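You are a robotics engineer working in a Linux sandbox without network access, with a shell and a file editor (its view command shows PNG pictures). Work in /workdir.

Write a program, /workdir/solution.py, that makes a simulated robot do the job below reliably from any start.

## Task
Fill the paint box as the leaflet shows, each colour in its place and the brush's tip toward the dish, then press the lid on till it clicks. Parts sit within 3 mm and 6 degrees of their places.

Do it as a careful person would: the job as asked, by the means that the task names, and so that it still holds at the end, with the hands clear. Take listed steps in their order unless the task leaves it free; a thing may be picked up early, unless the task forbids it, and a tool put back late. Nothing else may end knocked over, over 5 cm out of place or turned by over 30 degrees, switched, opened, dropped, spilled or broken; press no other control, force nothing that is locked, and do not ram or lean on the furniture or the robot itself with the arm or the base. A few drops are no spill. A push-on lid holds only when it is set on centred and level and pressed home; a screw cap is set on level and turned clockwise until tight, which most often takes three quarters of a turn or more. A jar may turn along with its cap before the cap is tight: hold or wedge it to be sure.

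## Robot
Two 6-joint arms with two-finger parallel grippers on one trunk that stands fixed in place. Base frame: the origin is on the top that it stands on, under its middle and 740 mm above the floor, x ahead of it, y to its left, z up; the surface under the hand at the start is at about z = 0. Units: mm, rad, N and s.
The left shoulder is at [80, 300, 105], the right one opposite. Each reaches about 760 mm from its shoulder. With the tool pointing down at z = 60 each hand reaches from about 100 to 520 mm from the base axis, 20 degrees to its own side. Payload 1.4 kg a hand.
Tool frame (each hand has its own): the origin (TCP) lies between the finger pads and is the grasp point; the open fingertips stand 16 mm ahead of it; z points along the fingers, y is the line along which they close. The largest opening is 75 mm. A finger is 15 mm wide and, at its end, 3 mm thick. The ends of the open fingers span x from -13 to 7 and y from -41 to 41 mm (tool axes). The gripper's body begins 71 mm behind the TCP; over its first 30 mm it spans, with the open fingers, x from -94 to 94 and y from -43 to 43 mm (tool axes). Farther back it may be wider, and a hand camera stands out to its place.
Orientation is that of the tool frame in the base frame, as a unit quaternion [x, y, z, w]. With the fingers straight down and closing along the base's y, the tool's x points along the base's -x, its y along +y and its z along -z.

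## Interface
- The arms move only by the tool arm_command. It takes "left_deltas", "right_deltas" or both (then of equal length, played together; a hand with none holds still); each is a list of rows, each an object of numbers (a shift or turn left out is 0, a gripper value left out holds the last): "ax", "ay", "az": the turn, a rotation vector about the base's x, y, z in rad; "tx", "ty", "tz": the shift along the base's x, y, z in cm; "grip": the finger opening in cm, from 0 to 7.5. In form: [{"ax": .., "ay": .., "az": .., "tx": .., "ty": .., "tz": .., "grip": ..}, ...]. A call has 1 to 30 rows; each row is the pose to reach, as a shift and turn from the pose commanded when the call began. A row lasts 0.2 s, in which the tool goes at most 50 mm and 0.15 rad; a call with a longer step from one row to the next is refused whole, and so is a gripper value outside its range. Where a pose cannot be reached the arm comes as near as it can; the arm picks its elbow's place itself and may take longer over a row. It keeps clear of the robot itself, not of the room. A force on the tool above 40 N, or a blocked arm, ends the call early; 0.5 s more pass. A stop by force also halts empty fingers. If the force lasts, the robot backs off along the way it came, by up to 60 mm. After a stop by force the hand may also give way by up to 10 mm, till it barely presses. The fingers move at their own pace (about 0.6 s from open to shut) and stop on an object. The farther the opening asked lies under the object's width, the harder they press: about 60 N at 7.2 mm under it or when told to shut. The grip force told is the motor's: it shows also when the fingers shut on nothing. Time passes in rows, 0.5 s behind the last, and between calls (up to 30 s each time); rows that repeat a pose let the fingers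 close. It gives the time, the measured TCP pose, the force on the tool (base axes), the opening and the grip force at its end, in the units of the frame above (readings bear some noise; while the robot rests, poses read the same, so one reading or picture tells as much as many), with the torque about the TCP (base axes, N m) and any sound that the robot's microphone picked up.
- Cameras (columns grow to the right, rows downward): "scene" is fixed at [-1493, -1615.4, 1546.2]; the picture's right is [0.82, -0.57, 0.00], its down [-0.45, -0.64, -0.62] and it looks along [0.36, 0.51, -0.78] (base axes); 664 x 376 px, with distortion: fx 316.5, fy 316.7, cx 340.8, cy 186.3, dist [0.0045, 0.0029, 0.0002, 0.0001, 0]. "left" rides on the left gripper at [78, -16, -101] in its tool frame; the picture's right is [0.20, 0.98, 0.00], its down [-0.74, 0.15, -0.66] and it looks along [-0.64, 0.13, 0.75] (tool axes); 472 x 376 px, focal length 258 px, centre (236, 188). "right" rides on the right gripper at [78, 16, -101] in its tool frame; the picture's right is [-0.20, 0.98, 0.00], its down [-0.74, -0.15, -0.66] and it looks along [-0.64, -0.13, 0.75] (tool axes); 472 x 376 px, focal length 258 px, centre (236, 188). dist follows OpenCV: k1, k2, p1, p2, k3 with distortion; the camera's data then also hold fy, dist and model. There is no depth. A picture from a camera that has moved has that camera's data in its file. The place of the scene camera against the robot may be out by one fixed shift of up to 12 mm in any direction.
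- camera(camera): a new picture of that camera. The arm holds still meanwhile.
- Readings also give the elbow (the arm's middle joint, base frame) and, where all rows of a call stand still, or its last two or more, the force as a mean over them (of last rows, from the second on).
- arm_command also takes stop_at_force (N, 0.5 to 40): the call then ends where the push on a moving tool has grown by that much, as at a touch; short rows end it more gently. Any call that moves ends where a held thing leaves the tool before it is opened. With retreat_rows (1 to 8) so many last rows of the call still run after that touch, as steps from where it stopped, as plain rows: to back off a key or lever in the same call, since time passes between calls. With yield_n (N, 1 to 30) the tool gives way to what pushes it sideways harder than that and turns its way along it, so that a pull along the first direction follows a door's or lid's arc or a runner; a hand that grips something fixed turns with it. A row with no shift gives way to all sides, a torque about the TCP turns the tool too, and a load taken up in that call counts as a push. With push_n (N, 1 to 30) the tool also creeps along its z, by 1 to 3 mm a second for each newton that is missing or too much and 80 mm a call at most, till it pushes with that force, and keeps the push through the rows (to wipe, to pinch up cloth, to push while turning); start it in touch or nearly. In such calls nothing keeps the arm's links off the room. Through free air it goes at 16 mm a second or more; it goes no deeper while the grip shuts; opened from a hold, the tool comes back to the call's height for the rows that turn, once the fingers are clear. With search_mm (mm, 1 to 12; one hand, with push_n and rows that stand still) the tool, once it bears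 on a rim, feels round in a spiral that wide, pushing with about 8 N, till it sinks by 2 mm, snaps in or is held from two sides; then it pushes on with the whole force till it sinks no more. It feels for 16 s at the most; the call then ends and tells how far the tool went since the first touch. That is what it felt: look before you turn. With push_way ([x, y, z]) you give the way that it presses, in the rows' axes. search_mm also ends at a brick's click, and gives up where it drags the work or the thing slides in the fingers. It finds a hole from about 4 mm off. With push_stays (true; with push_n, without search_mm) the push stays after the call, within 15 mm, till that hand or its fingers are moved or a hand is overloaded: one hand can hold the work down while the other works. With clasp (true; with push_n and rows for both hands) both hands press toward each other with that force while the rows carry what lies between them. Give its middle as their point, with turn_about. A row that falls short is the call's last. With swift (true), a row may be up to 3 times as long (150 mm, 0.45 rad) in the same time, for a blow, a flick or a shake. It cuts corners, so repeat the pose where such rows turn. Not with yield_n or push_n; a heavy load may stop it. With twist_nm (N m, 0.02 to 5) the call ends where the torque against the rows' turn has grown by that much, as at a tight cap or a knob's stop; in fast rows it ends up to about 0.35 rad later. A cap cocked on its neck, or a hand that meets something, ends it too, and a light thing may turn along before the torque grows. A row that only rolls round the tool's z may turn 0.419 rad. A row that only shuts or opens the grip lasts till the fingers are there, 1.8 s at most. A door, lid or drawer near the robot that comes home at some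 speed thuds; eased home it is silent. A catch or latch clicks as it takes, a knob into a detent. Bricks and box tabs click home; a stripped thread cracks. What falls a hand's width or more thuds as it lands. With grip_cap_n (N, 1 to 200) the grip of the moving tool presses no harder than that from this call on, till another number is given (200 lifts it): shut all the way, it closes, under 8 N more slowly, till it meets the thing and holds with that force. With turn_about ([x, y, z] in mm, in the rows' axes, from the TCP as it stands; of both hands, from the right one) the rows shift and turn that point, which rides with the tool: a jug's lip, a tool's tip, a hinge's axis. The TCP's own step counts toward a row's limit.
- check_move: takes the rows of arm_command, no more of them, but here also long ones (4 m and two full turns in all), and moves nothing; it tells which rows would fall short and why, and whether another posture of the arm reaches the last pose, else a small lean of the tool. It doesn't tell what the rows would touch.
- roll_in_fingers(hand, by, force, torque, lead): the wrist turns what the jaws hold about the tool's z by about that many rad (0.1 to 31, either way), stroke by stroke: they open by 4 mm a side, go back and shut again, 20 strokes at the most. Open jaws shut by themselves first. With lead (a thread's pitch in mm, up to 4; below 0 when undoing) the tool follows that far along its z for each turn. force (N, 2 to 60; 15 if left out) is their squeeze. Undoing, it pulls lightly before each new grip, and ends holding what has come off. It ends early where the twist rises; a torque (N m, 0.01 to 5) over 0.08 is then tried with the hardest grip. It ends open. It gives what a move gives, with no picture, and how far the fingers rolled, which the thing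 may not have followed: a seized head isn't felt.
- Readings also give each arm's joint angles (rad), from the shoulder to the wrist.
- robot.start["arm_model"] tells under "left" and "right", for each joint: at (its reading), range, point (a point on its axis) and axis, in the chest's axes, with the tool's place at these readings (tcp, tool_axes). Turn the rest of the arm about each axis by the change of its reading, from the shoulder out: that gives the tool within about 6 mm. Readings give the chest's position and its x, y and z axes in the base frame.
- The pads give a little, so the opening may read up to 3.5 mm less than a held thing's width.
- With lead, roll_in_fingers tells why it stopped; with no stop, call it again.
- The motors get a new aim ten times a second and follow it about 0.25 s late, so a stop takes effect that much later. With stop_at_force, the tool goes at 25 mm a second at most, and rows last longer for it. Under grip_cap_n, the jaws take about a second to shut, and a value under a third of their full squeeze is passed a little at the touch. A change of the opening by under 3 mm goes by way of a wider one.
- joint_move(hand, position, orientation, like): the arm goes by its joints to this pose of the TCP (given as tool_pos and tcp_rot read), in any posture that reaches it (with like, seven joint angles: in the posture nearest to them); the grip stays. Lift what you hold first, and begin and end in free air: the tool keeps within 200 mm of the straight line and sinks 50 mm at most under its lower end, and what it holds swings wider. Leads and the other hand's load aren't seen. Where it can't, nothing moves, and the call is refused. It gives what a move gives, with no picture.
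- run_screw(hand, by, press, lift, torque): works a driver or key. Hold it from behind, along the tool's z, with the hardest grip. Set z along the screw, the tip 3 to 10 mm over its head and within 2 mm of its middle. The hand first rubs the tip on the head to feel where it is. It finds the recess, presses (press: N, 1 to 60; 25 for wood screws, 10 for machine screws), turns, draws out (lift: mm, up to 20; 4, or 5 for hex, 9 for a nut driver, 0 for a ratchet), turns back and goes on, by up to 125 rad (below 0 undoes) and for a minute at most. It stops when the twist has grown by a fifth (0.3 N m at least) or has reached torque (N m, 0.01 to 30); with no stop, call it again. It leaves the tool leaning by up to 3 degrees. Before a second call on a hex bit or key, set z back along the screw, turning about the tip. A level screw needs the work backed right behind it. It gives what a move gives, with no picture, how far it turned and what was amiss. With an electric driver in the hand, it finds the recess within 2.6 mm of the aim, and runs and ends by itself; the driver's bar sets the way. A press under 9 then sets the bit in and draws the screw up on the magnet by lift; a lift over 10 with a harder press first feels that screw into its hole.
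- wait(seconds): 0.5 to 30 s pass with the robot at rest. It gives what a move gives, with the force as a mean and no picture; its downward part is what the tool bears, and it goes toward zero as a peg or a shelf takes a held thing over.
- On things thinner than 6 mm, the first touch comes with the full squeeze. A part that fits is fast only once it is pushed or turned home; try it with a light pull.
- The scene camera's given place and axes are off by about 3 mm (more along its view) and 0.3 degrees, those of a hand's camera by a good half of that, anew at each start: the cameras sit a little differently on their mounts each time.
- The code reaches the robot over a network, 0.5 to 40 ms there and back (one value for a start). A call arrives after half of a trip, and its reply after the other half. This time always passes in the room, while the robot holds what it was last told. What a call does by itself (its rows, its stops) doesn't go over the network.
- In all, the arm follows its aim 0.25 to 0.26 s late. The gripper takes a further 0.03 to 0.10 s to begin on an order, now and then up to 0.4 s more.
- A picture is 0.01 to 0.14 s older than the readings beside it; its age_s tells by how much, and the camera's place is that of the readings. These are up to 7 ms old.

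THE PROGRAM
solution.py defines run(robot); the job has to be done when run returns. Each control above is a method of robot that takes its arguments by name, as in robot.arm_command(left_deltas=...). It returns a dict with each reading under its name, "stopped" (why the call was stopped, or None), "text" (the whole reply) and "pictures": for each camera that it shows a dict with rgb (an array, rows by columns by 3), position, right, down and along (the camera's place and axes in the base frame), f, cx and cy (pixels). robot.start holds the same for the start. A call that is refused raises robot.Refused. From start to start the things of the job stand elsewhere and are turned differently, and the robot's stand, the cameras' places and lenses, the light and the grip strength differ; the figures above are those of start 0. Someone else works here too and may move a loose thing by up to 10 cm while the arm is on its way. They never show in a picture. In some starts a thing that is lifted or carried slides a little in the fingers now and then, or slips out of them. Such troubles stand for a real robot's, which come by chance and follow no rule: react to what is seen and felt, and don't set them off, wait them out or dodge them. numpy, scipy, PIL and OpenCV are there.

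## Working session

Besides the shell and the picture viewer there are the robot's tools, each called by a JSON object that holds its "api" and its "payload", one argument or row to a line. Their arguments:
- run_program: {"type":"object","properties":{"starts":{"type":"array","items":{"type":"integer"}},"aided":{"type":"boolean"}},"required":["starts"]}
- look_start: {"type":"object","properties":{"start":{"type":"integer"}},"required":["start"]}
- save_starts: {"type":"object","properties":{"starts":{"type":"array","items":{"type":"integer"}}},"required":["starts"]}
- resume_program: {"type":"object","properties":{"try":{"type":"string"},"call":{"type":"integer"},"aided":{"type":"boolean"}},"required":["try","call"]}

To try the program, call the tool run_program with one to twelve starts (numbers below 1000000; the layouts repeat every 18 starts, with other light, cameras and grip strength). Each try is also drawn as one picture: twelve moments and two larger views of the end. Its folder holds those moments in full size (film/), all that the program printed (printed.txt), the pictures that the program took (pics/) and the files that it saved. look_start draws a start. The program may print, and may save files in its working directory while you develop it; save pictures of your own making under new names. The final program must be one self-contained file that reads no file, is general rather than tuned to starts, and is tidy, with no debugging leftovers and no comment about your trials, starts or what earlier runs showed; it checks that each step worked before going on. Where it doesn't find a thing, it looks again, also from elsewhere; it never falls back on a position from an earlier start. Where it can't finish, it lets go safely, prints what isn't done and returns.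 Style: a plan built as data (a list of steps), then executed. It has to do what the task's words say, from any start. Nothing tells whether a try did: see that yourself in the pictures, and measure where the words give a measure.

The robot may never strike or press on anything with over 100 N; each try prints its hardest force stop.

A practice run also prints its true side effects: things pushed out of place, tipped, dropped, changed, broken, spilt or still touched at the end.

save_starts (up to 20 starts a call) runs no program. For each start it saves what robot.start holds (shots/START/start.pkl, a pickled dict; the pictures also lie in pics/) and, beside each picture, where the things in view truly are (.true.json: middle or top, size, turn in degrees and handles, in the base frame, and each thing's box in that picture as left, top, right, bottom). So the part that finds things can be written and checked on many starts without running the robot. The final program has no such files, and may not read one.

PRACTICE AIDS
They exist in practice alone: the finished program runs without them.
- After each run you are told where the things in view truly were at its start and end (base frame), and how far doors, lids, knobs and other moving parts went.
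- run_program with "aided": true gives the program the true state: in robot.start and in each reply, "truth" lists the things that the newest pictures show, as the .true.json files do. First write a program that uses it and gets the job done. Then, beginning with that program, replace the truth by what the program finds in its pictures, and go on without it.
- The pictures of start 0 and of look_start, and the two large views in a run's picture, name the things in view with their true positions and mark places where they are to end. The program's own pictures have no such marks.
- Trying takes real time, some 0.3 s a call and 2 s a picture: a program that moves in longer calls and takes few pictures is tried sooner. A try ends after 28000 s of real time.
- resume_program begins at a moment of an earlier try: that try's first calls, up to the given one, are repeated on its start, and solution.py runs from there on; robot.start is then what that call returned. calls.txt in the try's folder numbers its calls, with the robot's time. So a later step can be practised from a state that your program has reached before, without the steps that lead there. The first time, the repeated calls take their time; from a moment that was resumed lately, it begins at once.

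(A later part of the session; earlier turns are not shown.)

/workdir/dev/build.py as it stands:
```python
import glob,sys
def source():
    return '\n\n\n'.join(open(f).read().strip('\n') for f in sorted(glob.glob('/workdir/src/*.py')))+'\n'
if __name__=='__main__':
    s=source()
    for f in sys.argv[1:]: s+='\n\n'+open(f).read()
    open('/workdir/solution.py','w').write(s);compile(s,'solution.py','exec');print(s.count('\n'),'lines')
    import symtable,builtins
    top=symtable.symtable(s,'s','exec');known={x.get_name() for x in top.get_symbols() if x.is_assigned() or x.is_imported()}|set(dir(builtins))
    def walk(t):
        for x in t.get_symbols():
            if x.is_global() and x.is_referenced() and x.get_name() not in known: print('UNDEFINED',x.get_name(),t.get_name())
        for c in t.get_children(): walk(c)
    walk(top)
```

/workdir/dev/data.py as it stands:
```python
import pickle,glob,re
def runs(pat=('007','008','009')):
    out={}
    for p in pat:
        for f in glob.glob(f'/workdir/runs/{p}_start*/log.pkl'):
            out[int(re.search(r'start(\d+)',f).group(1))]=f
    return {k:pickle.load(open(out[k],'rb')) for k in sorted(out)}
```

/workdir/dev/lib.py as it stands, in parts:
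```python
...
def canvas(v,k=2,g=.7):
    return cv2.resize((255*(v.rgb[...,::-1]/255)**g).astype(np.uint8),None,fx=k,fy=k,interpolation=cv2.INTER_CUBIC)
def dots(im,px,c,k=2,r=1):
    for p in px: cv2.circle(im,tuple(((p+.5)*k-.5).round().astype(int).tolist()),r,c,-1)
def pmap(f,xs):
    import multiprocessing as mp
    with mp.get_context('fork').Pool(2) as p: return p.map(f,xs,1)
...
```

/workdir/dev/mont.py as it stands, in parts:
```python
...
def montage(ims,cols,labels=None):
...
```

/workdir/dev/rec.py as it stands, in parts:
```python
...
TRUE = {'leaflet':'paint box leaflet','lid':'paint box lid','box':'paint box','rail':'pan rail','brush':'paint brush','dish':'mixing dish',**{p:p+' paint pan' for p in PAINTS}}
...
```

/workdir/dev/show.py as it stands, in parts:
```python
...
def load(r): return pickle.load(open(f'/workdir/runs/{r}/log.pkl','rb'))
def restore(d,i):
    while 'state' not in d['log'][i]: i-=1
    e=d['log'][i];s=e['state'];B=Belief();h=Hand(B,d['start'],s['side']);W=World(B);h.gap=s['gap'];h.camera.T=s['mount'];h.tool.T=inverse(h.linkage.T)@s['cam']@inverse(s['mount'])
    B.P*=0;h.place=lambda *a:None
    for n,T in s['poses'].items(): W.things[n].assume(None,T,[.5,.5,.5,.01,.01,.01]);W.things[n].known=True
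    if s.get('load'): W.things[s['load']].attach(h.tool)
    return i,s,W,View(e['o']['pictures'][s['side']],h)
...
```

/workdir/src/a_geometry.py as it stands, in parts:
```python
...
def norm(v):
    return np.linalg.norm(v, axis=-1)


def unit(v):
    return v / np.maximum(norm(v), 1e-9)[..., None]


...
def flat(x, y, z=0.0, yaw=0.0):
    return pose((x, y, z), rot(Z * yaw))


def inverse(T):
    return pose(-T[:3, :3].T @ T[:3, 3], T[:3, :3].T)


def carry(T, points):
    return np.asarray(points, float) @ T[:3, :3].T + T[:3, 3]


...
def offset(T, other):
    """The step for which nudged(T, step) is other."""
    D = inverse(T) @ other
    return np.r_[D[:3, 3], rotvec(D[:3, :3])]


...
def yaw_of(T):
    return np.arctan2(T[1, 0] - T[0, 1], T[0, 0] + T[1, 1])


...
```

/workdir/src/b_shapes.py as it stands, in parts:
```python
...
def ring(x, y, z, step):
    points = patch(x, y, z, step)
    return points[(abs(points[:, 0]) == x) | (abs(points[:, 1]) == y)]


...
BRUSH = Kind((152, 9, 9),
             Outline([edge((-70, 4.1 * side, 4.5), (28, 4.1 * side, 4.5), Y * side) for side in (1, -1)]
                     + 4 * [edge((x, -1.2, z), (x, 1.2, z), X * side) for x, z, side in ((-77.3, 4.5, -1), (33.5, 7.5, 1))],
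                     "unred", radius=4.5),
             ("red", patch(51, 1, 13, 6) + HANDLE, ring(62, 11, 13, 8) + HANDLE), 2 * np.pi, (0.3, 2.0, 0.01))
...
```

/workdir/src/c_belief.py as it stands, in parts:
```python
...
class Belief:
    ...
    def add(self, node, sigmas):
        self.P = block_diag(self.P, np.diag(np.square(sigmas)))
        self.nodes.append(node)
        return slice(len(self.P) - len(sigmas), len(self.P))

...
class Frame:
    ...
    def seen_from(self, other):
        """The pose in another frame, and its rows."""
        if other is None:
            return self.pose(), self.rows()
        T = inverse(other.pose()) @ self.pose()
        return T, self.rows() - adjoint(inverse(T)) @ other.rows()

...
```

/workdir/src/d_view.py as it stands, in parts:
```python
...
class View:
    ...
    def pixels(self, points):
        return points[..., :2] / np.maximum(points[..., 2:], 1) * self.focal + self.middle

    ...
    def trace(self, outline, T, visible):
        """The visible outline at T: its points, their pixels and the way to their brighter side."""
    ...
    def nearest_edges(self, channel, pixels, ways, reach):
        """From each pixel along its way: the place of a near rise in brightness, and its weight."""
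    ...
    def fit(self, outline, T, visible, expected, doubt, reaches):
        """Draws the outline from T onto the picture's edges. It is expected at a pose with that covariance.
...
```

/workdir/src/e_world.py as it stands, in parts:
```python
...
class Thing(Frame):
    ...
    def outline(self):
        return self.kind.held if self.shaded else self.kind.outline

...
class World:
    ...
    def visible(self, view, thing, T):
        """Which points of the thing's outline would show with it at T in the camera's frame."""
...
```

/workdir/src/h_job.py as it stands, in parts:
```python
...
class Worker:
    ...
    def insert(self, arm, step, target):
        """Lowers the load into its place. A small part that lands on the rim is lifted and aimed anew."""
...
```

View /tmp/b.png

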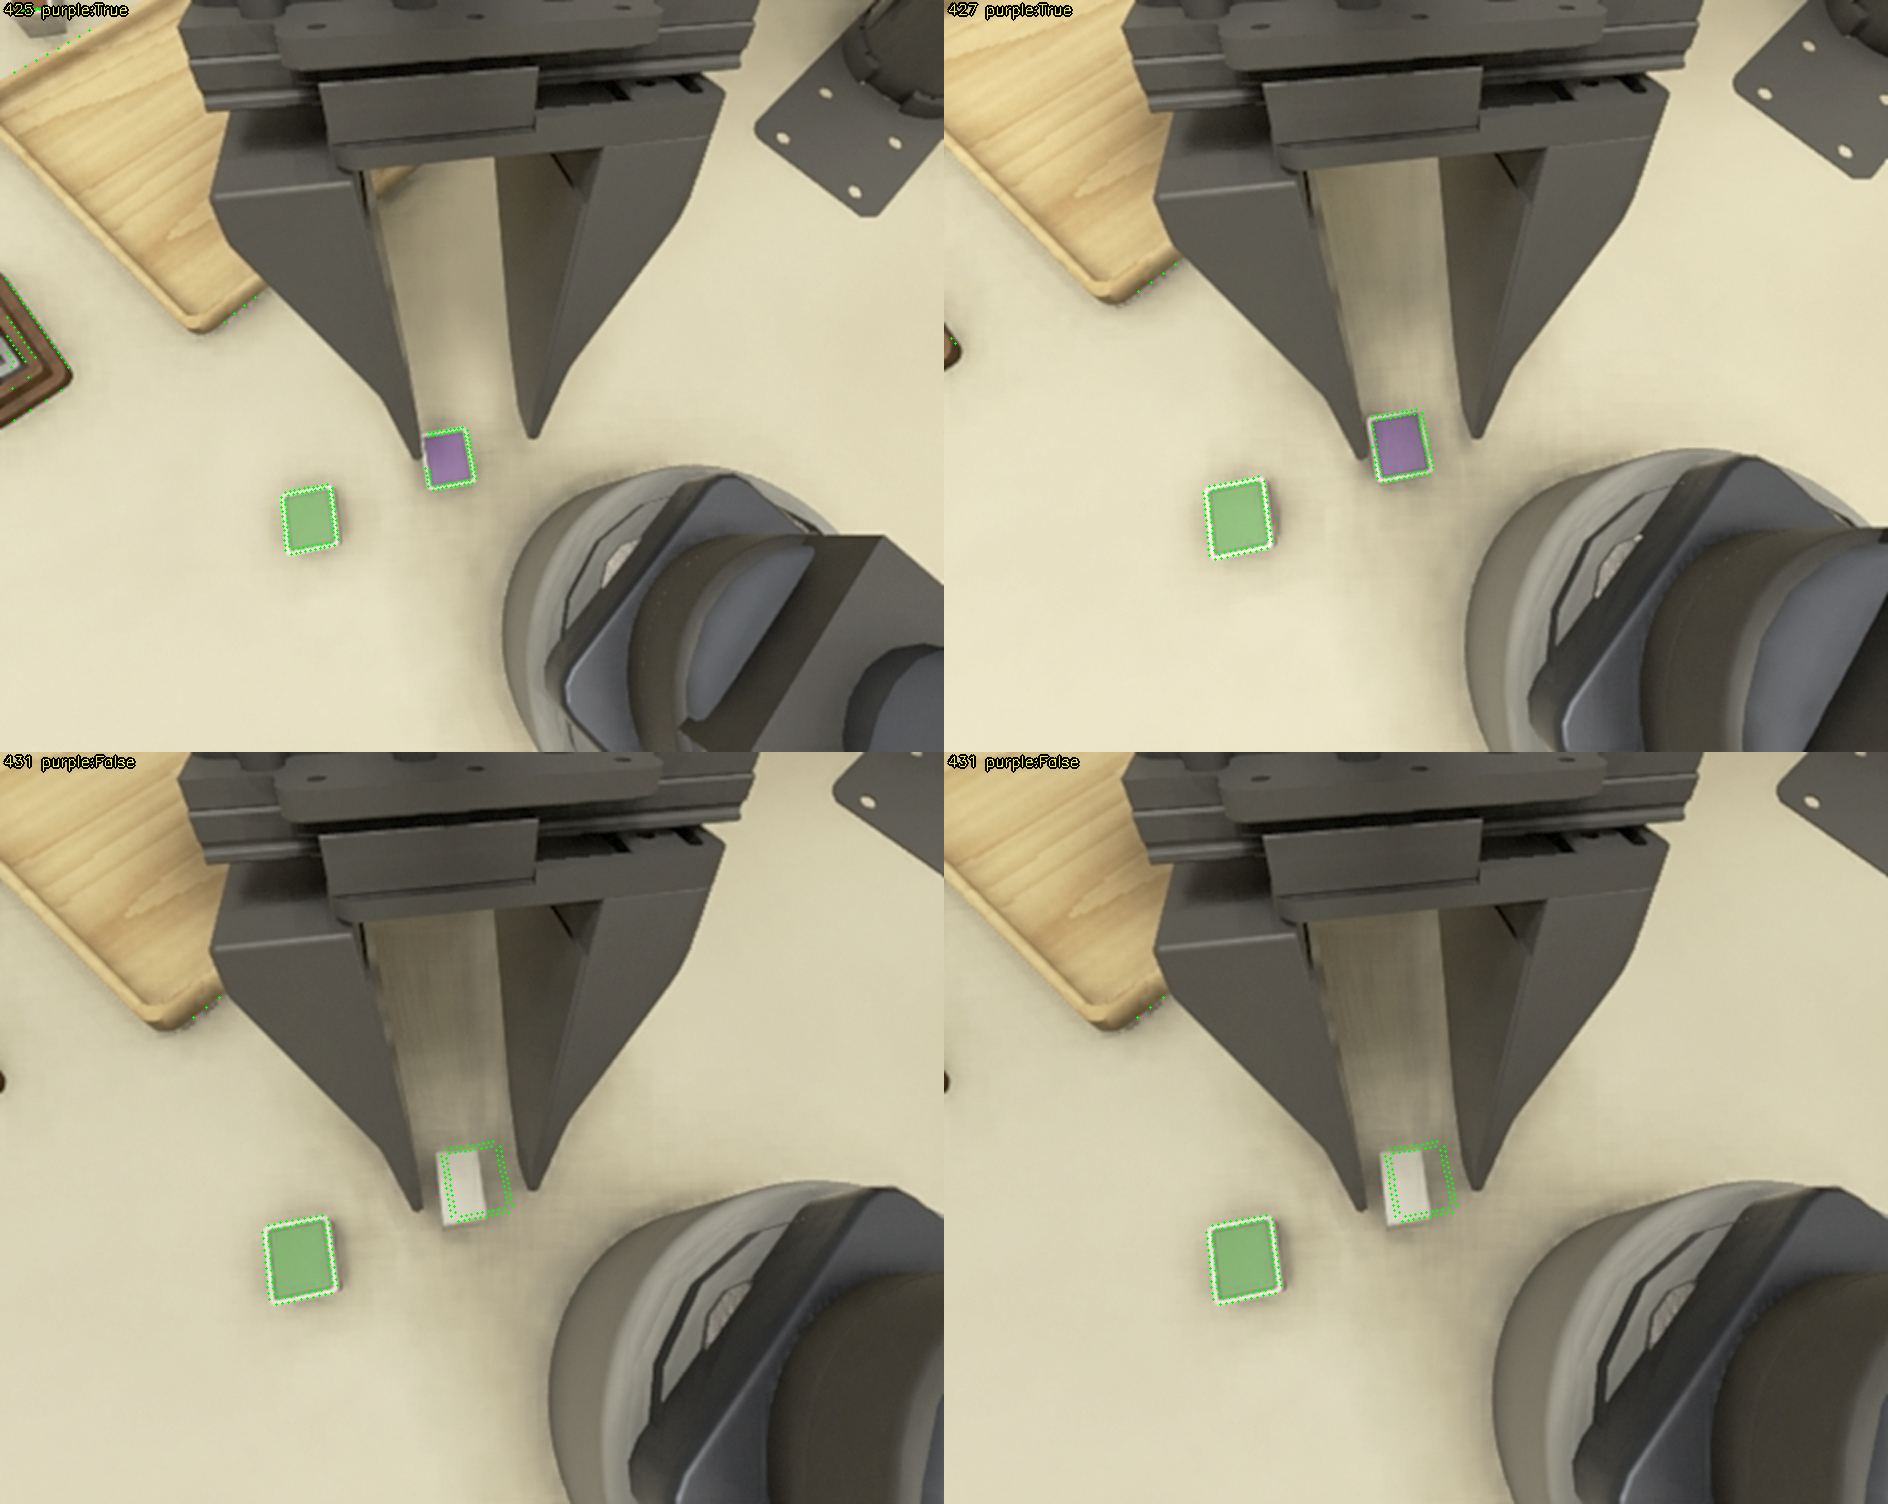

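View /tmp/a.png

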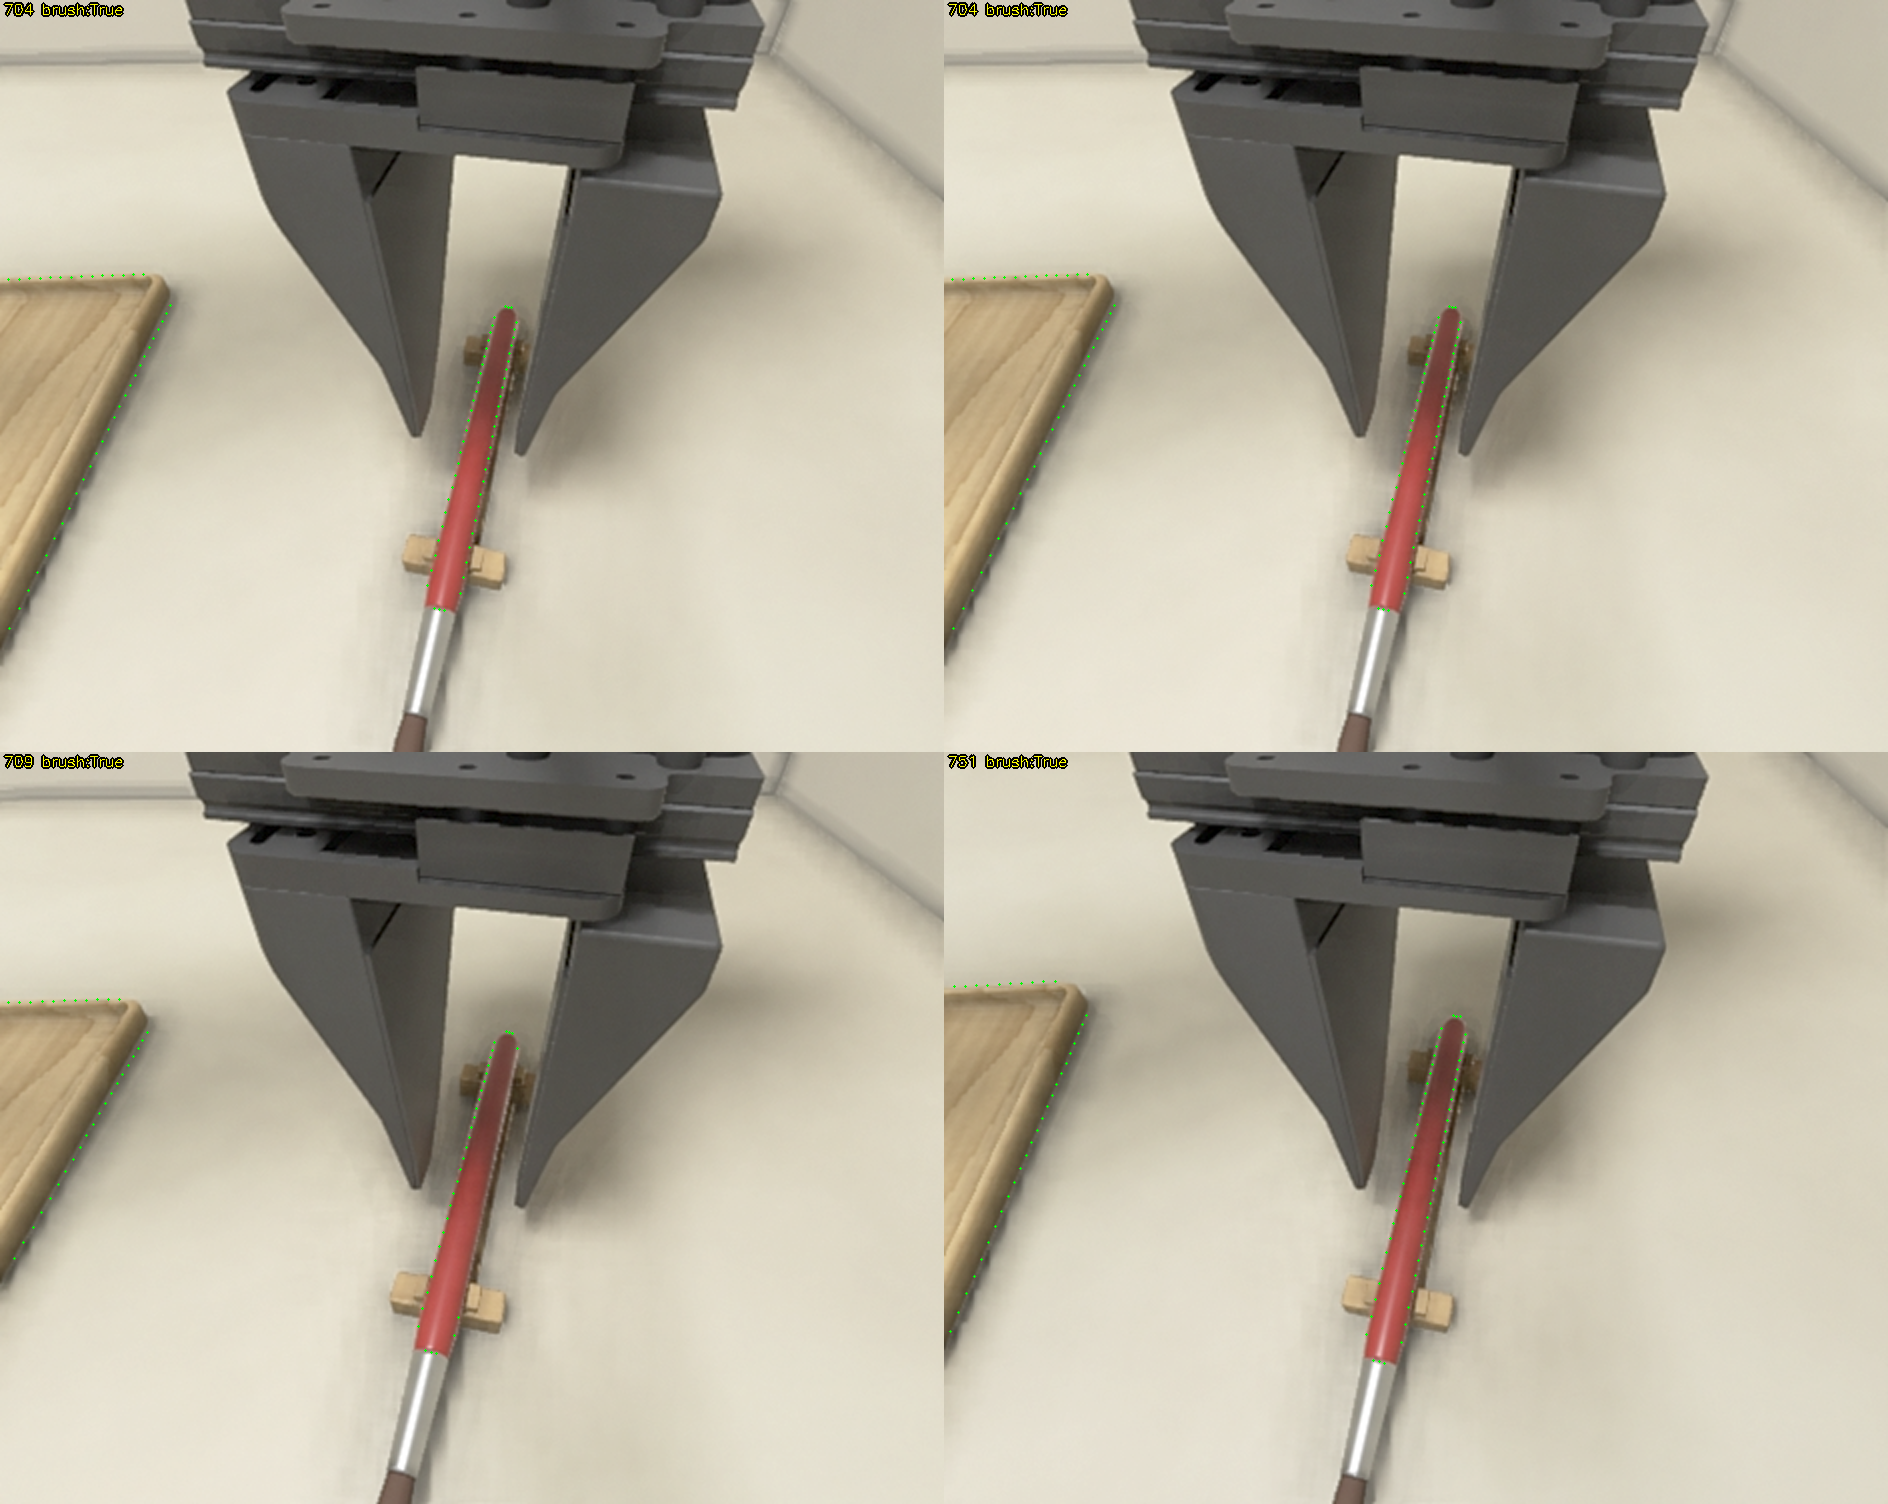

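```bash
cd /workdir && ls runs | tr '\n' ' '; echo; grep -h "REPLY" runs/*/notes.txt | grep -v "head pan" | sed 's/^[0-9]* //; s/[-0-9.]\+/N/g' | cut -c1-200 | sort | uniq -c | sort -rn | head -20; cat dev/tbrush.py; cat dev/lib.py | head -40
```

```text
002_start1 003_start0 004_start1 004_start19 004_start5 004_start9 005_start1 005_start19 005_start5 006_start0 006_start1 006_start2 007_start0 007_start1 008_start10 008_start11 008_start12 008_start13 008_start2 008_start3 008_start4 008_start5 008_start6 008_start7 008_start8 008_start9 009_start14 009_start15 009_start16 009_start17 009_start18 009_start19 010_start13 010_start16 011_start0 011_start1 012_start1 012_start15 012_start5 013_start1 013_start15 013_start3 013_start8 014_start3 015_start0 015_start1 015_start2 015_start3 016_start0 016_start1 016_start13 016_start14 016_start2 016_start3 016_start4 016_start7 017_start0 017_start1 017_start13 017_start14 017_start2 017_start3 017_start4 017_start7 018_start0 018_start1 018_start2 019_start7 020_start0 020_start1 020_start13 020_start14 020_start2 020_start7 021_start0 022_start14 023_start10 023_start11 023_start3 023_start4 023_start5 023_start6 023_start8 023_start9 
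     48 REPLY None ['stops so far: N']
     22 REPLY None ['the left upper arm leant on something, up to N N']
     13 REPLY None ["left hand out of reach, approached as far as the arm can: row N (row N: the arm would meet the robot's body; short by N mm and N rad)"]
     12 REPLY None ['heard: snap']
     11 REPLY None ["right hand out of reach, approached as far as the arm can: row N (row N: the arm would meet the robot's body; short by N mm and N rad)"]
      3 REPLY stopped in row N (left hand): the arm was blocked (arm near the robot's body); the commanded pose is now the measured one ['stops so far: N', "stopped in row N (left hand): the arm was blocked (
      2 REPLY None ["left hand out of reach, approached as far as the arm can: row N (row N: the arm would meet the robot's body; short by N mm and N rad)", 'stops so far: N']
      1 REPLY stopped in row N (left hand): the held thing left the tool; the commanded pose is now the measured one ['stopped in row N (left hand): the held thing left the tool; the commanded pose is now the
      1 REPLY stopped in row N (left hand): the force on the tool passed its limit at N N (the readings are from after the stop); the commanded pose is now the measured one ['stopped in row N (left hand): the
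      1 REPLY None ['right hand out of reach, approached as far as the arm can: row N (row N: the arm would meet the other arm; short by N mm and N rad)']
      1 REPLY None ['left hand out of reach, approached as far as the arm can: row N (row N: joint N, N at its end (N is at the shoulder); short by N mm and N rad)', 'stops so far: N']
import sys;sys.path.insert(0,'/workdir/dev')
from lib import *
D=runs();LAY=pickle.load(open('/workdir/dev/lay.pkl','rb'))
def one(s):
    d=D[s];B,W,H,S,G=replay(d,['over'])
    for v in S: W.sight_fingers(v)
    G=list(G);V=[v for e,v in G];W.calibrate(V);T=dict(LAY[s%18]);T.update({tname(t):t for e,v in G for t in e['truth']})
    P=tpose(T['paint brush']);t=W.things['brush'];br=W.bristles;good=[];bad=[]
    def f(v,T):
        r=br(v,T);U=v.hand.camera.pose()@T
        (good if abs(wrap(yaw_of(U)-yaw_of(P)))<.3 and norm(U[:2,3]-P[:2,3])<25 else bad).append(round(float(r),2));return r
    W.bristles=f
    for n in ('leaflet','lid','box','brush'): W.discover(W.things[n],V)
    print(s,t.known,round(norm(P[:2,3]-t.T[:2,3])),round(wrap(yaw_of(P)-yaw_of(t.T)),2),sorted(set(good))[::-1][:6],'bad',max(bad,default=None),flush=True)
pmap(one,[int(a) for a in sys.argv[1:]] or list(D))
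import os;os.environ['OMP_NUM_THREADS']='1';os.environ['OPENBLAS_NUM_THREADS']='1'
import sys,time;sys.path.insert(0,'/workdir/dev')
import build
_s=build.source();_f=f'/tmp/sol_{os.getpid()}.py';open(_f,'w').write(_s);exec(compile(_s,_f,'exec'))
from data import *
from mont import montage,plot
cv2.setNumThreads(1)
np.set_printoptions(precision=2,suppress=True,linewidth=180)
TRUE={'leaflet':'paint box leaflet','lid':'paint box lid','box':'paint box','rail':'pan rail','one tray':'paint pan tray','other tray':'paint pan trayR','brush':'paint brush','dish':'mixing dish',**{p:p+' paint pan' for p in PAINTS}}
def tpose(t): return flat(*t['centre'][:2],t['foot_top_z'][0],np.radians(t['yaw']))
def tname(t): return t['name']+('R' if 'tray' in t['name'] and t['centre'][1]<150 else '')
def replay(d,tags=None):
    """belief, world, hands, start views, generator of (entry, view)"""
    B=Belief();H={s:Hand(B,d['start'],s) for s in('left','right')};W=World(B)
    S=[View(d['start']['pictures'][s],H[s]) for s in H]
    def gen():
        n=0
        for e in d['log']:
            for m in d['mov'][n:e['nmov']]: H[m['side']].read(m['read'])
            n=e['nmov']
            if tags is None or e['tag'] in tags: yield e,View(e['pic'],H[e['side']])
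    return B,W,H,S,gen()
def canvas(v,k=2,g=.7):
    return cv2.resize((255*(v.rgb[...,::-1]/255)**g).astype(np.uint8),None,fx=k,fy=k,interpolation=cv2.INTER_CUBIC)
def dots(im,px,c,k=2,r=1):
    for p in px: cv2.circle(im,tuple(((p+.5)*k-.5).round().astype(int).tolist()),r,c,-1)
def pmap(f,xs):
    import multiprocessing as mp
    with mp.get_context('fork').Pool(2) as p: return p.map(f,xs,1)
def overlay(W,v,k=1,names=None):
    im=canvas(v,k)
    for n,t in W.things.items():
        if t.known and t.kind.outline and (names is None or n in names):
            T=t.seen_from(v.hand.camera)[0];vis=W.visible(v,t,T)
            if vis.any(): dots(im,v.trace(t.outline,T,vis)[1],(0,255,0),k,k//2)
    return im[::-1,::-1]
```

```bash
cd /workdir && grep -l "held thing left" runs/*/notes.txt; r=$(grep -l "held thing left" runs/*/notes.txt | head -1); grep -B3 -A6 "held thing left" $r | cut -c1-200; cat > dev/moves.py <<'EOF'
# moves.py runs : things that moved between two sightings while no hand was at them, slips, tilts
import sys;sys.path.insert(0,'/workdir/dev')
from show import *
def one(r):
    try: d=load(r)
    except Exception: return
    last={};out=[];held=set()
    for i,e in enumerate(d['log']):
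        st=e.get('state')
        if st and st.get('load'): held.add(TRUE.get(st['load']))
        for t in e['o'].get('truth') or []:
            n=t['name'];c=np.array(t['centre'])
            if n in last and n not in held and t['foot_top_z'][0]<10 and last[n][2]<10 and norm(c[:2]-last[n][0][:2])>15: out.append((i+1,n.split()[0]+n[-4:],last[n][0].astype(int).tolist(),c.astype(int).tolist(),t['tilt']))
            last[n]=(c,i,t['foot_top_z'][0])
    if out: print(r,out[:4],flush=True)
pmap(one,sys.argv[1:])
EOF
python3 dev/moves.py $(ls runs | grep -E '^(015|016|017|018|020|023)')
```

```text
runs/017_start14/notes.txt
939 SETBACK the rail does not go into its place
953 aside [218. 527.   0.]
959 pick rail left direct cost 0.0 grasp 0.0 26 42 [218. 527.   0.]
968 REPLY stopped in row 10 (left hand): the held thing left the tool; the commanded pose is now the measured one ['stopped in row 10 (left hand): the held thing left the tool; the commanded pose is n
968 SETBACK the left arm was stopped on its way
971 searching rail
975 search rail True [219. 530.   0.] [225.0, 531.0, 4.0]
979 pick rail left direct cost 0.0 grasp 0.0 26 42 [219. 530.   0.]
1025   aimed BRR [ 0.3  0.2  6.2  0.  -1.2  0. ]
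1027   down BRR [-0.2 -0.2  3.9 -0.2 -0.8  0. ] F 3.7 [-15.   7.   8.   0.   1.  19.]
015_start0 [(1, 'painttray', [299, 390, 6], [200, -96, 6], 0), (2, 'painttray', [200, -96, 6], [299, 390, 6], 0), (2, 'painttray', [299, 390, 6], [200, -96, 6], 0), (3, 'painttray', [200, -96, 6], [299, 390, 6], 0)]
015_start1 [(1, 'painttray', [277, 378, 6], [299, -100, 6], 0), (2, 'painttray', [299, -100, 6], [277, 378, 6], 0), (2, 'painttray', [277, 378, 6], [299, -100, 6], 0), (3, 'painttray', [299, -100, 6], [277, 378, 6], 0)]
015_start2 [(1, 'painttray', [299, 390, 6], [299, -100, 6], 0), (2, 'painttray', [299, -100, 6], [299, 390, 6], 0), (2, 'painttray', [299, 390, 6], [299, -100, 6], 0), (3, 'painttray', [299, -100, 6], [299, 390, 6], 0)]
015_start3 [(1, 'painttray', [249, 440, 6], [249, -50, 6], 0), (2, 'painttray', [249, -50, 6], [249, 440, 6], 0), (2, 'painttray', [249, 440, 6], [249, -50, 6], 0), (3, 'painttray', [249, -50, 6], [249, 440, 6], 0)]
016_start0 [(1, 'painttray', [299, 390, 6], [200, -96, 6], 0), (2, 'painttray', [200, -96, 6], [299, 390, 6], 0), (2, 'painttray', [299, 390, 6], [200, -96, 6], 0), (3, 'painttray', [200, -96, 6], [299, 390, 6], 0)]
016_start1 [(1, 'painttray', [277, 378, 6], [299, -100, 6], 0), (2, 'painttray', [299, -100, 6], [277, 378, 6], 0), (2, 'painttray', [277, 378, 6], [299, -100, 6], 0), (3, 'painttray', [299, -100, 6], [277, 378, 6], 0)]
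016_start13 [(1, 'painttray', [299, 390, 6], [338, -104, 6], 0), (2, 'painttray', [338, -104, 6], [299, 390, 6], 0), (2, 'painttray', [299, 390, 6], [338, -104, 6], 0), (3, 'painttray', [338, -104, 6], [299, 390, 6], 0)]
016_start14 [(1, 'painttray', [284, 288, 6], [277, -223, 6], 0), (2, 'painttray', [277, -223, 6], [284, 288, 6], 0), (3, 'painttray', [284, 288, 6], [277, -223, 6], 0), (3, 'painttray', [277, -223, 6], [284, 288, 6], 0)]
016_start2 [(1, 'painttray', [299, 390, 6], [299, -100, 6], 0), (2, 'painttray', [299, -100, 6], [299, 390, 6], 0), (2, 'painttray', [299, 390, 6], [299, -100, 6], 0), (3, 'painttray', [299, -100, 6], [299, 390, 6], 0)]
016_start3 [(1, 'painttray', [249, 440, 6], [249, -50, 6], 0), (2, 'painttray', [249, -50, 6], [249, 440, 6], 0), (2, 'painttray', [249, 440, 6], [249, -50, 6], 0), (3, 'painttray', [249, -50, 6], [249, 440, 6], 0)]
016_start4 [(1, 'painttray', [249, 340, 6], [262, -166, 6], 0), (2, 'painttray', [262, -166, 6], [249, 340, 6], 0), (2, 'painttray', [249, 340, 6], [262, -166, 6], 0), (3, 'painttray', [262, -166, 6], [249, 340, 6], 0)]
016_start7 [(1, 'painttray', [244, 413, 6], [299, -100, 6], 0), (2, 'painttray', [299, -100, 6], [244, 413, 6], 0), (2, 'painttray', [244, 413, 6], [299, -100, 6], 0), (3, 'painttray', [299, -100, 6], [244, 413, 6], 0)]
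017_start0 [(1, 'painttray', [299, 390, 6], [200, -96, 6], 0), (2, 'painttray', [200, -96, 6], [299, 390, 6], 0), (2, 'painttray', [299, 390, 6], [200, -96, 6], 0), (3, 'painttray', [200, -96, 6], [299, 390, 6], 0)]
017_start1 [(1, 'painttray', [277, 378, 6], [299, -100, 6], 0), (2, 'painttray', [299, -100, 6], [277, 378, 6], 0), (2, 'painttray', [277, 378, 6], [299, -100, 6], 0), (3, 'painttray', [299, -100, 6], [277, 378, 6], 0)]
017_start13 [(1, 'painttray', [299, 390, 6], [338, -104, 6], 0), (2, 'painttray', [338, -104, 6], [299, 390, 6], 0), (2, 'painttray', [299, 390, 6], [338, -104, 6], 0), (3, 'painttray', [338, -104, 6], [299, 390, 6], 0)]
017_start14 [(1, 'painttray', [284, 288, 6], [277, -223, 6], 0), (2, 'painttray', [277, -223, 6], [284, 288, 6], 0), (3, 'painttray', [284, 288, 6], [277, -223, 6], 0), (3, 'painttray', [277, -223, 6], [284, 288, 6], 0)]
017_start2 [(1, 'painttray', [299, 390, 6], [299, -100, 6], 0), (2, 'painttray', [299, -100, 6], [299, 390, 6], 0), (2, 'painttray', [299, 390, 6], [299, -100, 6], 0), (3, 'painttray', [299, -100, 6], [299, 390, 6], 0)]
017_start3 [(1, 'painttray', [249, 440, 6], [249, -50, 6], 0), (2, 'painttray', [249, -50, 6], [249, 440, 6], 0), (2, 'painttray', [249, 440, 6], [249, -50, 6], 0), (3, 'painttray', [249, -50, 6], [249, 440, 6], 0)]
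017_start4 [(1, 'painttray', [249, 340, 6], [262, -166, 6], 0), (2, 'painttray', [262, -166, 6], [249, 340, 6], 0), (2, 'painttray', [249, 340, 6], [262, -166, 6], 0), (3, 'painttray', [262, -166, 6], [249, 340, 6], 0)]
018_start0 [(1, 'painttray', [299, 390, 6], [200, -96, 6], 0), (2, 'painttray', [200, -96, 6], [299, 390, 6], 0), (2, 'painttray', [299, 390, 6], [200, -96, 6], 0), (3, 'painttray', [200, -96, 6], [299, 390, 6], 0)]
018_start1 [(1, 'painttray', [277, 378, 6], [299, -100, 6], 0), (2, 'painttray', [299, -100, 6], [277, 378, 6], 0), (2, 'painttray', [277, 378, 6], [299, -100, 6], 0), (3, 'painttray', [299, -100, 6], [277, 378, 6], 0)]
018_start2 [(1, 'painttray', [299, 390, 6], [299, -100, 6], 0), (2, 'painttray', [299, -100, 6], [299, 390, 6], 0), (2, 'painttray', [299, 390, 6], [299, -100, 6], 0), (3, 'painttray', [299, -100, 6], [299, 390, 6], 0)]
017_start7 [(1, 'painttray', [244, 413, 6], [299, -100, 6], 0), (2, 'painttray', [299, -100, 6], [244, 413, 6], 0), (2, 'painttray', [244, 413, 6], [299, -100, 6], 0), (3, 'painttray', [299, -100, 6], [244, 413, 6], 0)]
020_start0 [(1, 'painttray', [299, 390, 6], [200, -96, 6], 0), (2, 'painttray', [200, -96, 6], [299, 390, 6], 0), (2, 'painttray', [299, 390, 6], [200, -96, 6], 0), (3, 'painttray', [200, -96, 6], [299, 390, 6], 0)]
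020_start1 [(1, 'painttray', [277, 378, 6], [299, -100, 6], 0), (2, 'painttray', [299, -100, 6], [277, 378, 6], 0), (2, 'painttray', [277, 378, 6], [299, -100, 6], 0), (3, 'painttray', [299, -100, 6], [277, 378, 6], 0)]
020_start14 [(1, 'painttray', [284, 288, 6], [277, -223, 6], 0), (2, 'painttray', [277, -223, 6], [284, 288, 6], 0), (3, 'painttray', [284, 288, 6], [277, -223, 6], 0), (3, 'painttray', [277, -223, 6], [284, 288, 6], 0)]
020_start13 [(1, 'painttray', [299, 390, 6], [338, -104, 6], 0), (2, 'painttray', [338, -104, 6], [299, 390, 6], 0), (2, 'painttray', [299, 390, 6], [338, -104, 6], 0), (3, 'painttray', [338, -104, 6], [299, 390, 6], 0)]
020_start7 [(1, 'painttray', [244, 413, 6], [299, -100, 6], 0), (2, 'painttray', [299, -100, 6], [244, 413, 6], 0), (2, 'painttray', [244, 413, 6], [299, -100, 6], 0), (3, 'painttray', [299, -100, 6], [244, 413, 6], 0)]
020_start2 [(1, 'painttray', [299, 390, 6], [299, -100, 6], 0), (2, 'painttray', [299, -100, 6], [299, 390, 6], 0), (2, 'painttray', [299, 390, 6], [299, -100, 6], 0), (3, 'painttray', [299, -100, 6], [299, 390, 6], 0)]
023_start10 [(1, 'painttray', [199, 340, 6], [199, -150, 6], 0), (2, 'painttray', [199, -150, 6], [199, 340, 6], 0), (2, 'painttray', [199, 340, 6], [199, -150, 6], 0), (3, 'painttray', [199, -150, 6], [199, 340, 6], 0)]
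023_start11 [(1, 'painttray', [299, -150, 6], [222, 371, 6], 0), (2, 'painttray', [222, 371, 6], [299, -150, 6], 0), (3, 'painttray', [299, -150, 6], [222, 371, 6], 0), (3, 'painttray', [222, 371, 6], [299, -150, 6], 0)]
023_start3 [(1, 'painttray', [249, 440, 6], [249, -50, 6], 0), (2, 'painttray', [249, -50, 6], [249, 440, 6], 0), (2, 'painttray', [249, 440, 6], [249, -50, 6], 0), (3, 'painttray', [249, -50, 6], [249, 440, 6], 0)]
023_start5 [(1, 'painttray', [299, 390, 6], [299, -100, 6], 0), (2, 'painttray', [299, -100, 6], [299, 390, 6], 0), (2, 'painttray', [299, 390, 6], [299, -100, 6], 0), (3, 'painttray', [299, -100, 6], [299, 390, 6], 0)]
023_start4 [(1, 'painttray', [249, 340, 6], [262, -166, 6], 0), (2, 'painttray', [262, -166, 6], [249, 340, 6], 0), (2, 'painttray', [249, 340, 6], [262, -166, 6], 0), (3, 'painttray', [262, -166, 6], [249, 340, 6], 0)]
023_start6 [(2, 'painttray', [299, 390, 6], [299, -100, 6], 0), (3, 'painttray', [299, -100, 6], [299, 390, 6], 0), (3, 'painttray', [299, 390, 6], [299, -100, 6], 0), (4, 'painttray', [299, -100, 6], [299, 390, 6], 0)]
023_start8 [(1, 'painttray', [259, 398, 6], [259, -133, 6], 0), (2, 'painttray', [259, -133, 6], [259, 398, 6], 0), (2, 'painttray', [259, 398, 6], [259, -133, 6], 0), (3, 'painttray', [259, -133, 6], [259, 398, 6], 0)]
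023_start9 [(1, 'painttray', [299, 390, 6], [341, -118, 6], 0), (2, 'painttray', [341, -118, 6], [299, 390, 6], 0), (2, 'painttray', [299, 390, 6], [341, -118, 6], 0), (3, 'painttray', [341, -118, 6], [299, 390, 6], 0)]
```

```bash
cd /workdir && sed -i "s/if n in last and n not in held/if 'tray' not in n and n in last and n not in held/; s/out\[:4\]/out[:2]/" dev/moves.py && python3 dev/moves.py $(ls runs | grep -E '^(015|016|017|018|020|023)') | head -20
```

```text
017_start2 [(1316, 'brown pan', [160, -136, 6], [101, -192, 6], 0)]
017_start4 [(979, 'paint box', [258, 83, 5], [232, 84, 5], 0)]
020_start0 [(1275, 'paint box', [188, 153, 5], [164, 138, 6], 1)]
020_start2 [(1583, 'paint box', [220, 173, 5], [219, 152, 5], 0), (1651, 'paint box', [221, 152, 5], [217, 126, 5], 0)]
023_start10 [(657, 'black pan', [320, 495, 6], [400, 487, 6], 0)]
023_start5 [(336, 'mixingdish', [214, 123, 6], [149, 144, 6], 0)]
023_start6 [(653, 'black pan', [322, 404, 10], [264, 430, 10], 0)]
```

```bash
cd /workdir && cat dev/tdepth.py; cat > dev/tbz.py <<'EOF'
# per start: brush width residual (px outward, mm) and end residuals with the height pinned to truth
import sys;sys.path.insert(0,'/workdir/dev')
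from show import *
def one(r):
    d=load(r);R=[]
    for i,e in enumerate(d['log']):
        if 'state' not in e or e['state'].get('load')=='brush' or 'brush' not in e['state']['poses']: continue
        tr={t['name']:t for t in e['o'].get('truth') or []}.get('paint brush')
        if not tr or tr['foot_top_z'] not in ([9,18],[6,15]): continue
        _,s,W,v=restore(d,i);t=W.things['brush'];t.T=flat(*t.T[:2,3],8.9 if tr['foot_top_z'][0]==9 else 6.3,yaw_of(t.T))
        T=t.seen_from(v.hand.camera)[0];vis=W.visible(v,t,T)
        if vis.mean()<.97 or norm(T[:3,3])>260: continue
        f=v.fit(BRUSH.outline,T,vis,T,np.diag([3,3,.01,1e-4,1e-4,.03])**2,(5,3,2,1.5,1.5))
        if f.share<.6: continue
        p,px,w=v.trace(BRUSH.outline,f.T,vis);fo,st=v.nearest_edges('unred',px,w,2.5);m=((fo-px)*w).sum(1);P=BRUSH.outline.points[vis]
        side=abs(BRUSH.outline.along[vis,0])>.7
        g=v.fit(BRUSH.outline,f.T,vis,f.T,np.diag([8,8,8,1e-4,1e-4,.03])**2,(2,1.5,1.5))
        R.append([norm(T[:3,3]),m[side].mean(),m[~side&(P[:,0]<0)].mean(),m[~side&(P[:,0]>0)].mean(),offset(T,g.T)[2],abs(unit(inverse(T)[:3,3])[0])])
    R=np.array(R)
    for nm,k in(('along',R[:,5]>.4),('cross',R[:,5]<=.4)) if len(R) else ():
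        if k.any(): print(r,nm,k.sum(),np.median(R[k],0)[:5],R[k].std(0)[1:5],flush=True)
pmap(one,sys.argv[1:])
EOF
python3 dev/tbz.py $(ls runs | grep -E '^(020|023)')
```

```text
import sys;sys.path.insert(0,'/workdir/dev')
from show import *
def one(r):
    d=load(r);out=[]
    for i,e in enumerate(d['log']):
        if 'state' not in e or not e['state']['seen'].get('rail') or not e['state']['seen'].get('box'): continue
        i,s,W,v=restore(d,i);rail=W.things['rail']
        if rail.T[2,3]<5 or s['load']=='rail': continue
        for k,n in enumerate(ORDER):
            t=W.things[n]
            if not s['seen'].get(n) or n==s['load'] or n in s['need']: continue
            if norm((inverse(rail.T)@t.T)[:3,3]-(SLOTS[k],0,3))>2: continue
            T=t.seen_from(v.hand.camera)[0];vis=W.visible(v,t,T)
            if vis.mean()<.95 or norm(T[:3,3])>230: continue
            sight=unit(inverse(T)[:3,3]);D=block_diag(.5**2*np.eye(3)+100*np.outer(sight,sight),np.eye(3)*.01**2)
            f=v.fit(PAN.outline,T,vis,T,D,(2,1.5,1.5,1.5))
            out.append((k,norm(T[:3,3]),offset(T,f.T)[:3]@sight,f.share,sight[2],s['side']=='left'))
    return np.array(out)
R=sys.argv[1:]
for r,o in zip(R,pmap(one,R)):
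    print(r,len(o),'dist',o[:,1].mean().round(),'mean',o[:,2].mean().round(2),'sd',o[:,2].std().round(2),' '.join(f'{ORDER[k][:3]} {o[o[:,0]==k,2].mean():.1f}/{o[o[:,0]==k,2].std():.1f}' for k in range(10) if (o[:,0]==k).any()), 'slope on sightz',np.polyfit(o[:,4],o[:,2],1).round(1))
020_start1 along 2 [158.71   0.2   -0.17  -0.34  -0.51] [0.01 0.05 0.05 0.18]
020_start13 along 3 [162.15   0.3    0.08  -0.12  -0.33] [0.04 0.04 0.24 0.49]
020_start7 along 1 [152.79  -0.01   2.48  -0.01   0.46] [0. 0. 0. 0.]
023_start10 along 3 [165.34   0.19  -0.02  -0.12  -0.29] [0.01 0.05 0.1  0.17]
023_start11 cross 1 [177.6    0.07   0.65   0.21   1.22] [0. 0. 0. 0.]
023_start6 along 1 [151.96  -0.28  -0.85  -0.32  -1.18] [0. 0. 0. 0.]
023_start9 along 3 [166.76   0.15  -0.02  -0.43  -0.51] [0.03 0.05 0.12 0.24]
```

```bash
cd /workdir && sed -i 's/vis.mean()<.97/vis.mean()<.5/' dev/tbz.py && sed -i 's/np.median(R\[k\],0)\[:5\],R\[k\].std(0)\[1:5\]/np.nanmedian(R[k],0)[:5],np.nanstd(R[k],0)[1:5]/' dev/tbz.py && python3 -W ignore dev/tbz.py $(ls runs | grep -E '^(020|023)'); cat > dev/bel.py <<'EOF'
# bel.py run name a b : believed pose of a thing at each picture (relative to REL if set)
import sys;sys.path.insert(0,'/workdir/dev')
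from show import *
d=load(sys.argv[1]);n=sys.argv[2];last=None
for i in range(int(sys.argv[3])-1,min(int(sys.argv[4]),len(d['log']))):
    s=d['log'][i].get('state')
    if s and n in s['poses'] and s['seen'].get(n) is not None:
        T=s['poses'][n];r=os.environ.get('REL');U=inverse(s['poses'][r])@T if r else T;eye=(inverse(T)@s['cam'])[:3,3]
        print(i+1,s['seen'].get(n),s['load'],U[:3,3].round(1),np.degrees(U[2,:2]).round(1),'eye',eye.round())
EOF
python3 dev/bel.py 023_start6 brush 690 795; REL=box python3 dev/bel.py 023_start5 brush 700 716
```

```text
020_start1 along 5 [177.18   0.2    0.18   0.17   0.45] [0.05 0.5  0.3  1.11]
020_start1 cross 9 [204.42   0.12   1.11   0.15   1.65] [0.13 0.41 0.12 0.8 ]
020_start0 cross 1 [212.65  -0.29    nan  -0.02   3.47] [ 0. nan  0.  0.]
020_start14 along 1 [209.25   0.03   1.54   0.07   2.19] [0. 0. 0. 0.]
020_start14 cross 4 [216.16   0.18   0.93   0.37   1.6 ] [0.07 0.24 0.15 0.36]
020_start13 along 3 [162.15   0.3    0.08  -0.12  -0.33] [0.04 0.04 0.24 0.49]
020_start13 cross 2 [195.83   0.1     nan   0.03   1.63] [0.02  nan 0.03 1.63]
020_start7 along 1 [152.79  -0.01   2.48  -0.01   0.46] [0. 0. 0. 0.]
023_start10 along 5 [188.93   0.21   0.05   0.03  -0.08] [0.18 0.38 0.28 2.65]
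023_start10 cross 3 [200.39   0.07   1.53   0.09   2.08] [0.07 0.08 0.03 0.05]
023_start11 cross 4 [202.08   0.1    0.64   0.19   1.08] [0.05 0.38 0.06 0.62]
023_start3 along 3 [210.05   0.2    0.3    0.8    1.57] [0.14 0.21 0.31 0.66]
023_start5 cross 2 [190.99   0.06   1.04   0.06   1.37] [0.02 0.15 0.02 0.2 ]
023_start4 along 1 [189.35   0.02   0.03   0.06   0.11] [0. 0. 0. 0.]
023_start4 cross 3 [205.87   0.27   1.4    0.14   2.08] [0.07 0.06 0.02 0.04]
023_start6 along 1 [151.96  -0.28  -0.85  -0.32  -1.18] [0. 0. 0. 0.]
023_start8 along 1 [178.36   0.31    nan   0.23   5.6 ] [ 0. nan  0.  0.]
023_start8 cross 3 [202.94   0.05   1.57   0.03   1.97] [0.02 0.23 0.02 0.29]
023_start9 along 3 [166.76   0.15  -0.02  -0.43  -0.51] [0.03 0.05 0.12 0.24]
023_start9 cross 2 [213.69  -0.03    nan   0.     0.  ] [ 0. nan  0.  0.]
694 True None [479.1 381.    8.8] [-0.  0.] eye [ 363. -187.  176.]
702 True None [479.  380.7   8.8] [-0.  0.] eye [ 59.  14. 163.]
704 True None [479.1 380.7   8.8] [-0.  0.] eye [ 68.  16. 135.]
709 True None [479.1 380.7   8.8] [-0.  0.] eye [ 67.  16. 117.]
743 True None [478.7 379.    9.3] [0. 0.] eye [ 54.  14. 171.]
745 True None [479.  379.2   8.9] [0. 0.] eye [ 51.  15. 145.]
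751 True None [479.2 379.3   8.8] [0. 0.] eye [ 51.  16. 128.]
785 True None [478.1 378.5   9. ] [0. 0.] eye [ 54.  12. 172.]
787 True None [478.4 378.7   8.8] [0. 0.] eye [ 51.  13. 143.]
790 True None [478.5 378.7   8.6] [0. 0.] eye [ 50.  16. 131.]
705 True brush [-28.4 -14.   13. ] [ 0.  -0.5] eye [ 62.  16. 118.]
707 True brush [-28.7 -14.9  10.3] [-0.3 -1.1] eye [ 61.  16. 118.]
711 True None [-29.2 -16.6   6.8] [-0.  0.] eye [ 62.  17. 161.]
715 True None [-29.3 -16.    9.1] [-0.2 -0. ] eye [ 15. -79. 171.]
```

```bash
cd /workdir && cat > /tmp/r.py <<'EOF'
import sys;sys.path.insert(0,'/workdir/dev')
from show import *
C=[]
for r in ['023_start4','023_start5','023_start8','023_start9','023_start10','023_start11']:
    d=load(r);best=[]
    for i,e in enumerate(d['log']):
        s=e.get('state')
        if s and 'rest' in s['poses'] and norm(s['poses']['rest'][:2,3]-s['poses']['brush'][:2,3])>60:
            T=inverse(s['cam'])@s['poses']['rest'];p=T[:3,3]
            if p[2]>0 and abs(p[0])<.7*p[2] and -.55*p[2]<p[1]<.5*abs(p[0])-.15*p[2]: best.append((norm(p),i))
    for _,i in sorted(best)[:1]:
        _,s,W,v=restore(d,i);T=inverse(s['cam'])@s['poses']['rest'];k=5;im=canvas(v,k)
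        dots(im,v.pixels(carry(T,ring(30,4,4,6))),(0,255,0),k,1)
        c=np.clip(v.pixels(T[:3,3]),60,(412,316)).astype(int)*k;C.append((norm(T[:3,3]),im[c[1]-300:c[1]+300,c[0]-300:c[0]+300][::-1,::-1]))
C.sort(key=lambda c:c[0]);cv2.imwrite('/tmp/a.png',montage([c[1] for c in C[:3]],3,[str(round(c[0])) for c in C[:3]]))
EOF
python3 /tmp/r.py; grep -h -A12 '"brush rest"' shots/0/pics/*scene.true.json | tr -d ' \n' | cut -c1-300
```

```text
{"time_s":0.0,"things":[{"name":"paintbox","centre":[194.0,157.0,5.0],"size":[242.0,56.0,10.0],"yaw":171.0,"tilt":0,"foot_top_z":[0.0,11.0],"box":[369,73,396,83]},{"name":"panrail","centre":[373.0,118.0,4.0],"size":[193.0,26.0,8.0],"yaw":-79.0,"tilt":0,"foot_top_z":[0.0,8.0],"box":[392,68,412,79]},{Traceback (most recent call last):
  File "/tmp/r.py", line 15, in <module>
    C.sort(key=lambda c:c[0]);cv2.imwrite('/tmp/a.png',montage([c[1] for c in C[:3]],3,[str(round(c[0])) for c in C[:3]]))
                                                       ~~~~~~~^^^^^^^^^^^^^^^^^^^^^^^^^^^^^^^^^^^^^^^^^^^^^^^^^^^^^^^^^^^
  File "/workdir/dev/mont.py", line 3, in montage
    h=max(i.shape[0] for i in ims);w=max(i.shape[1] for i in ims)
ValueError: max() iterable argument is empty
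```

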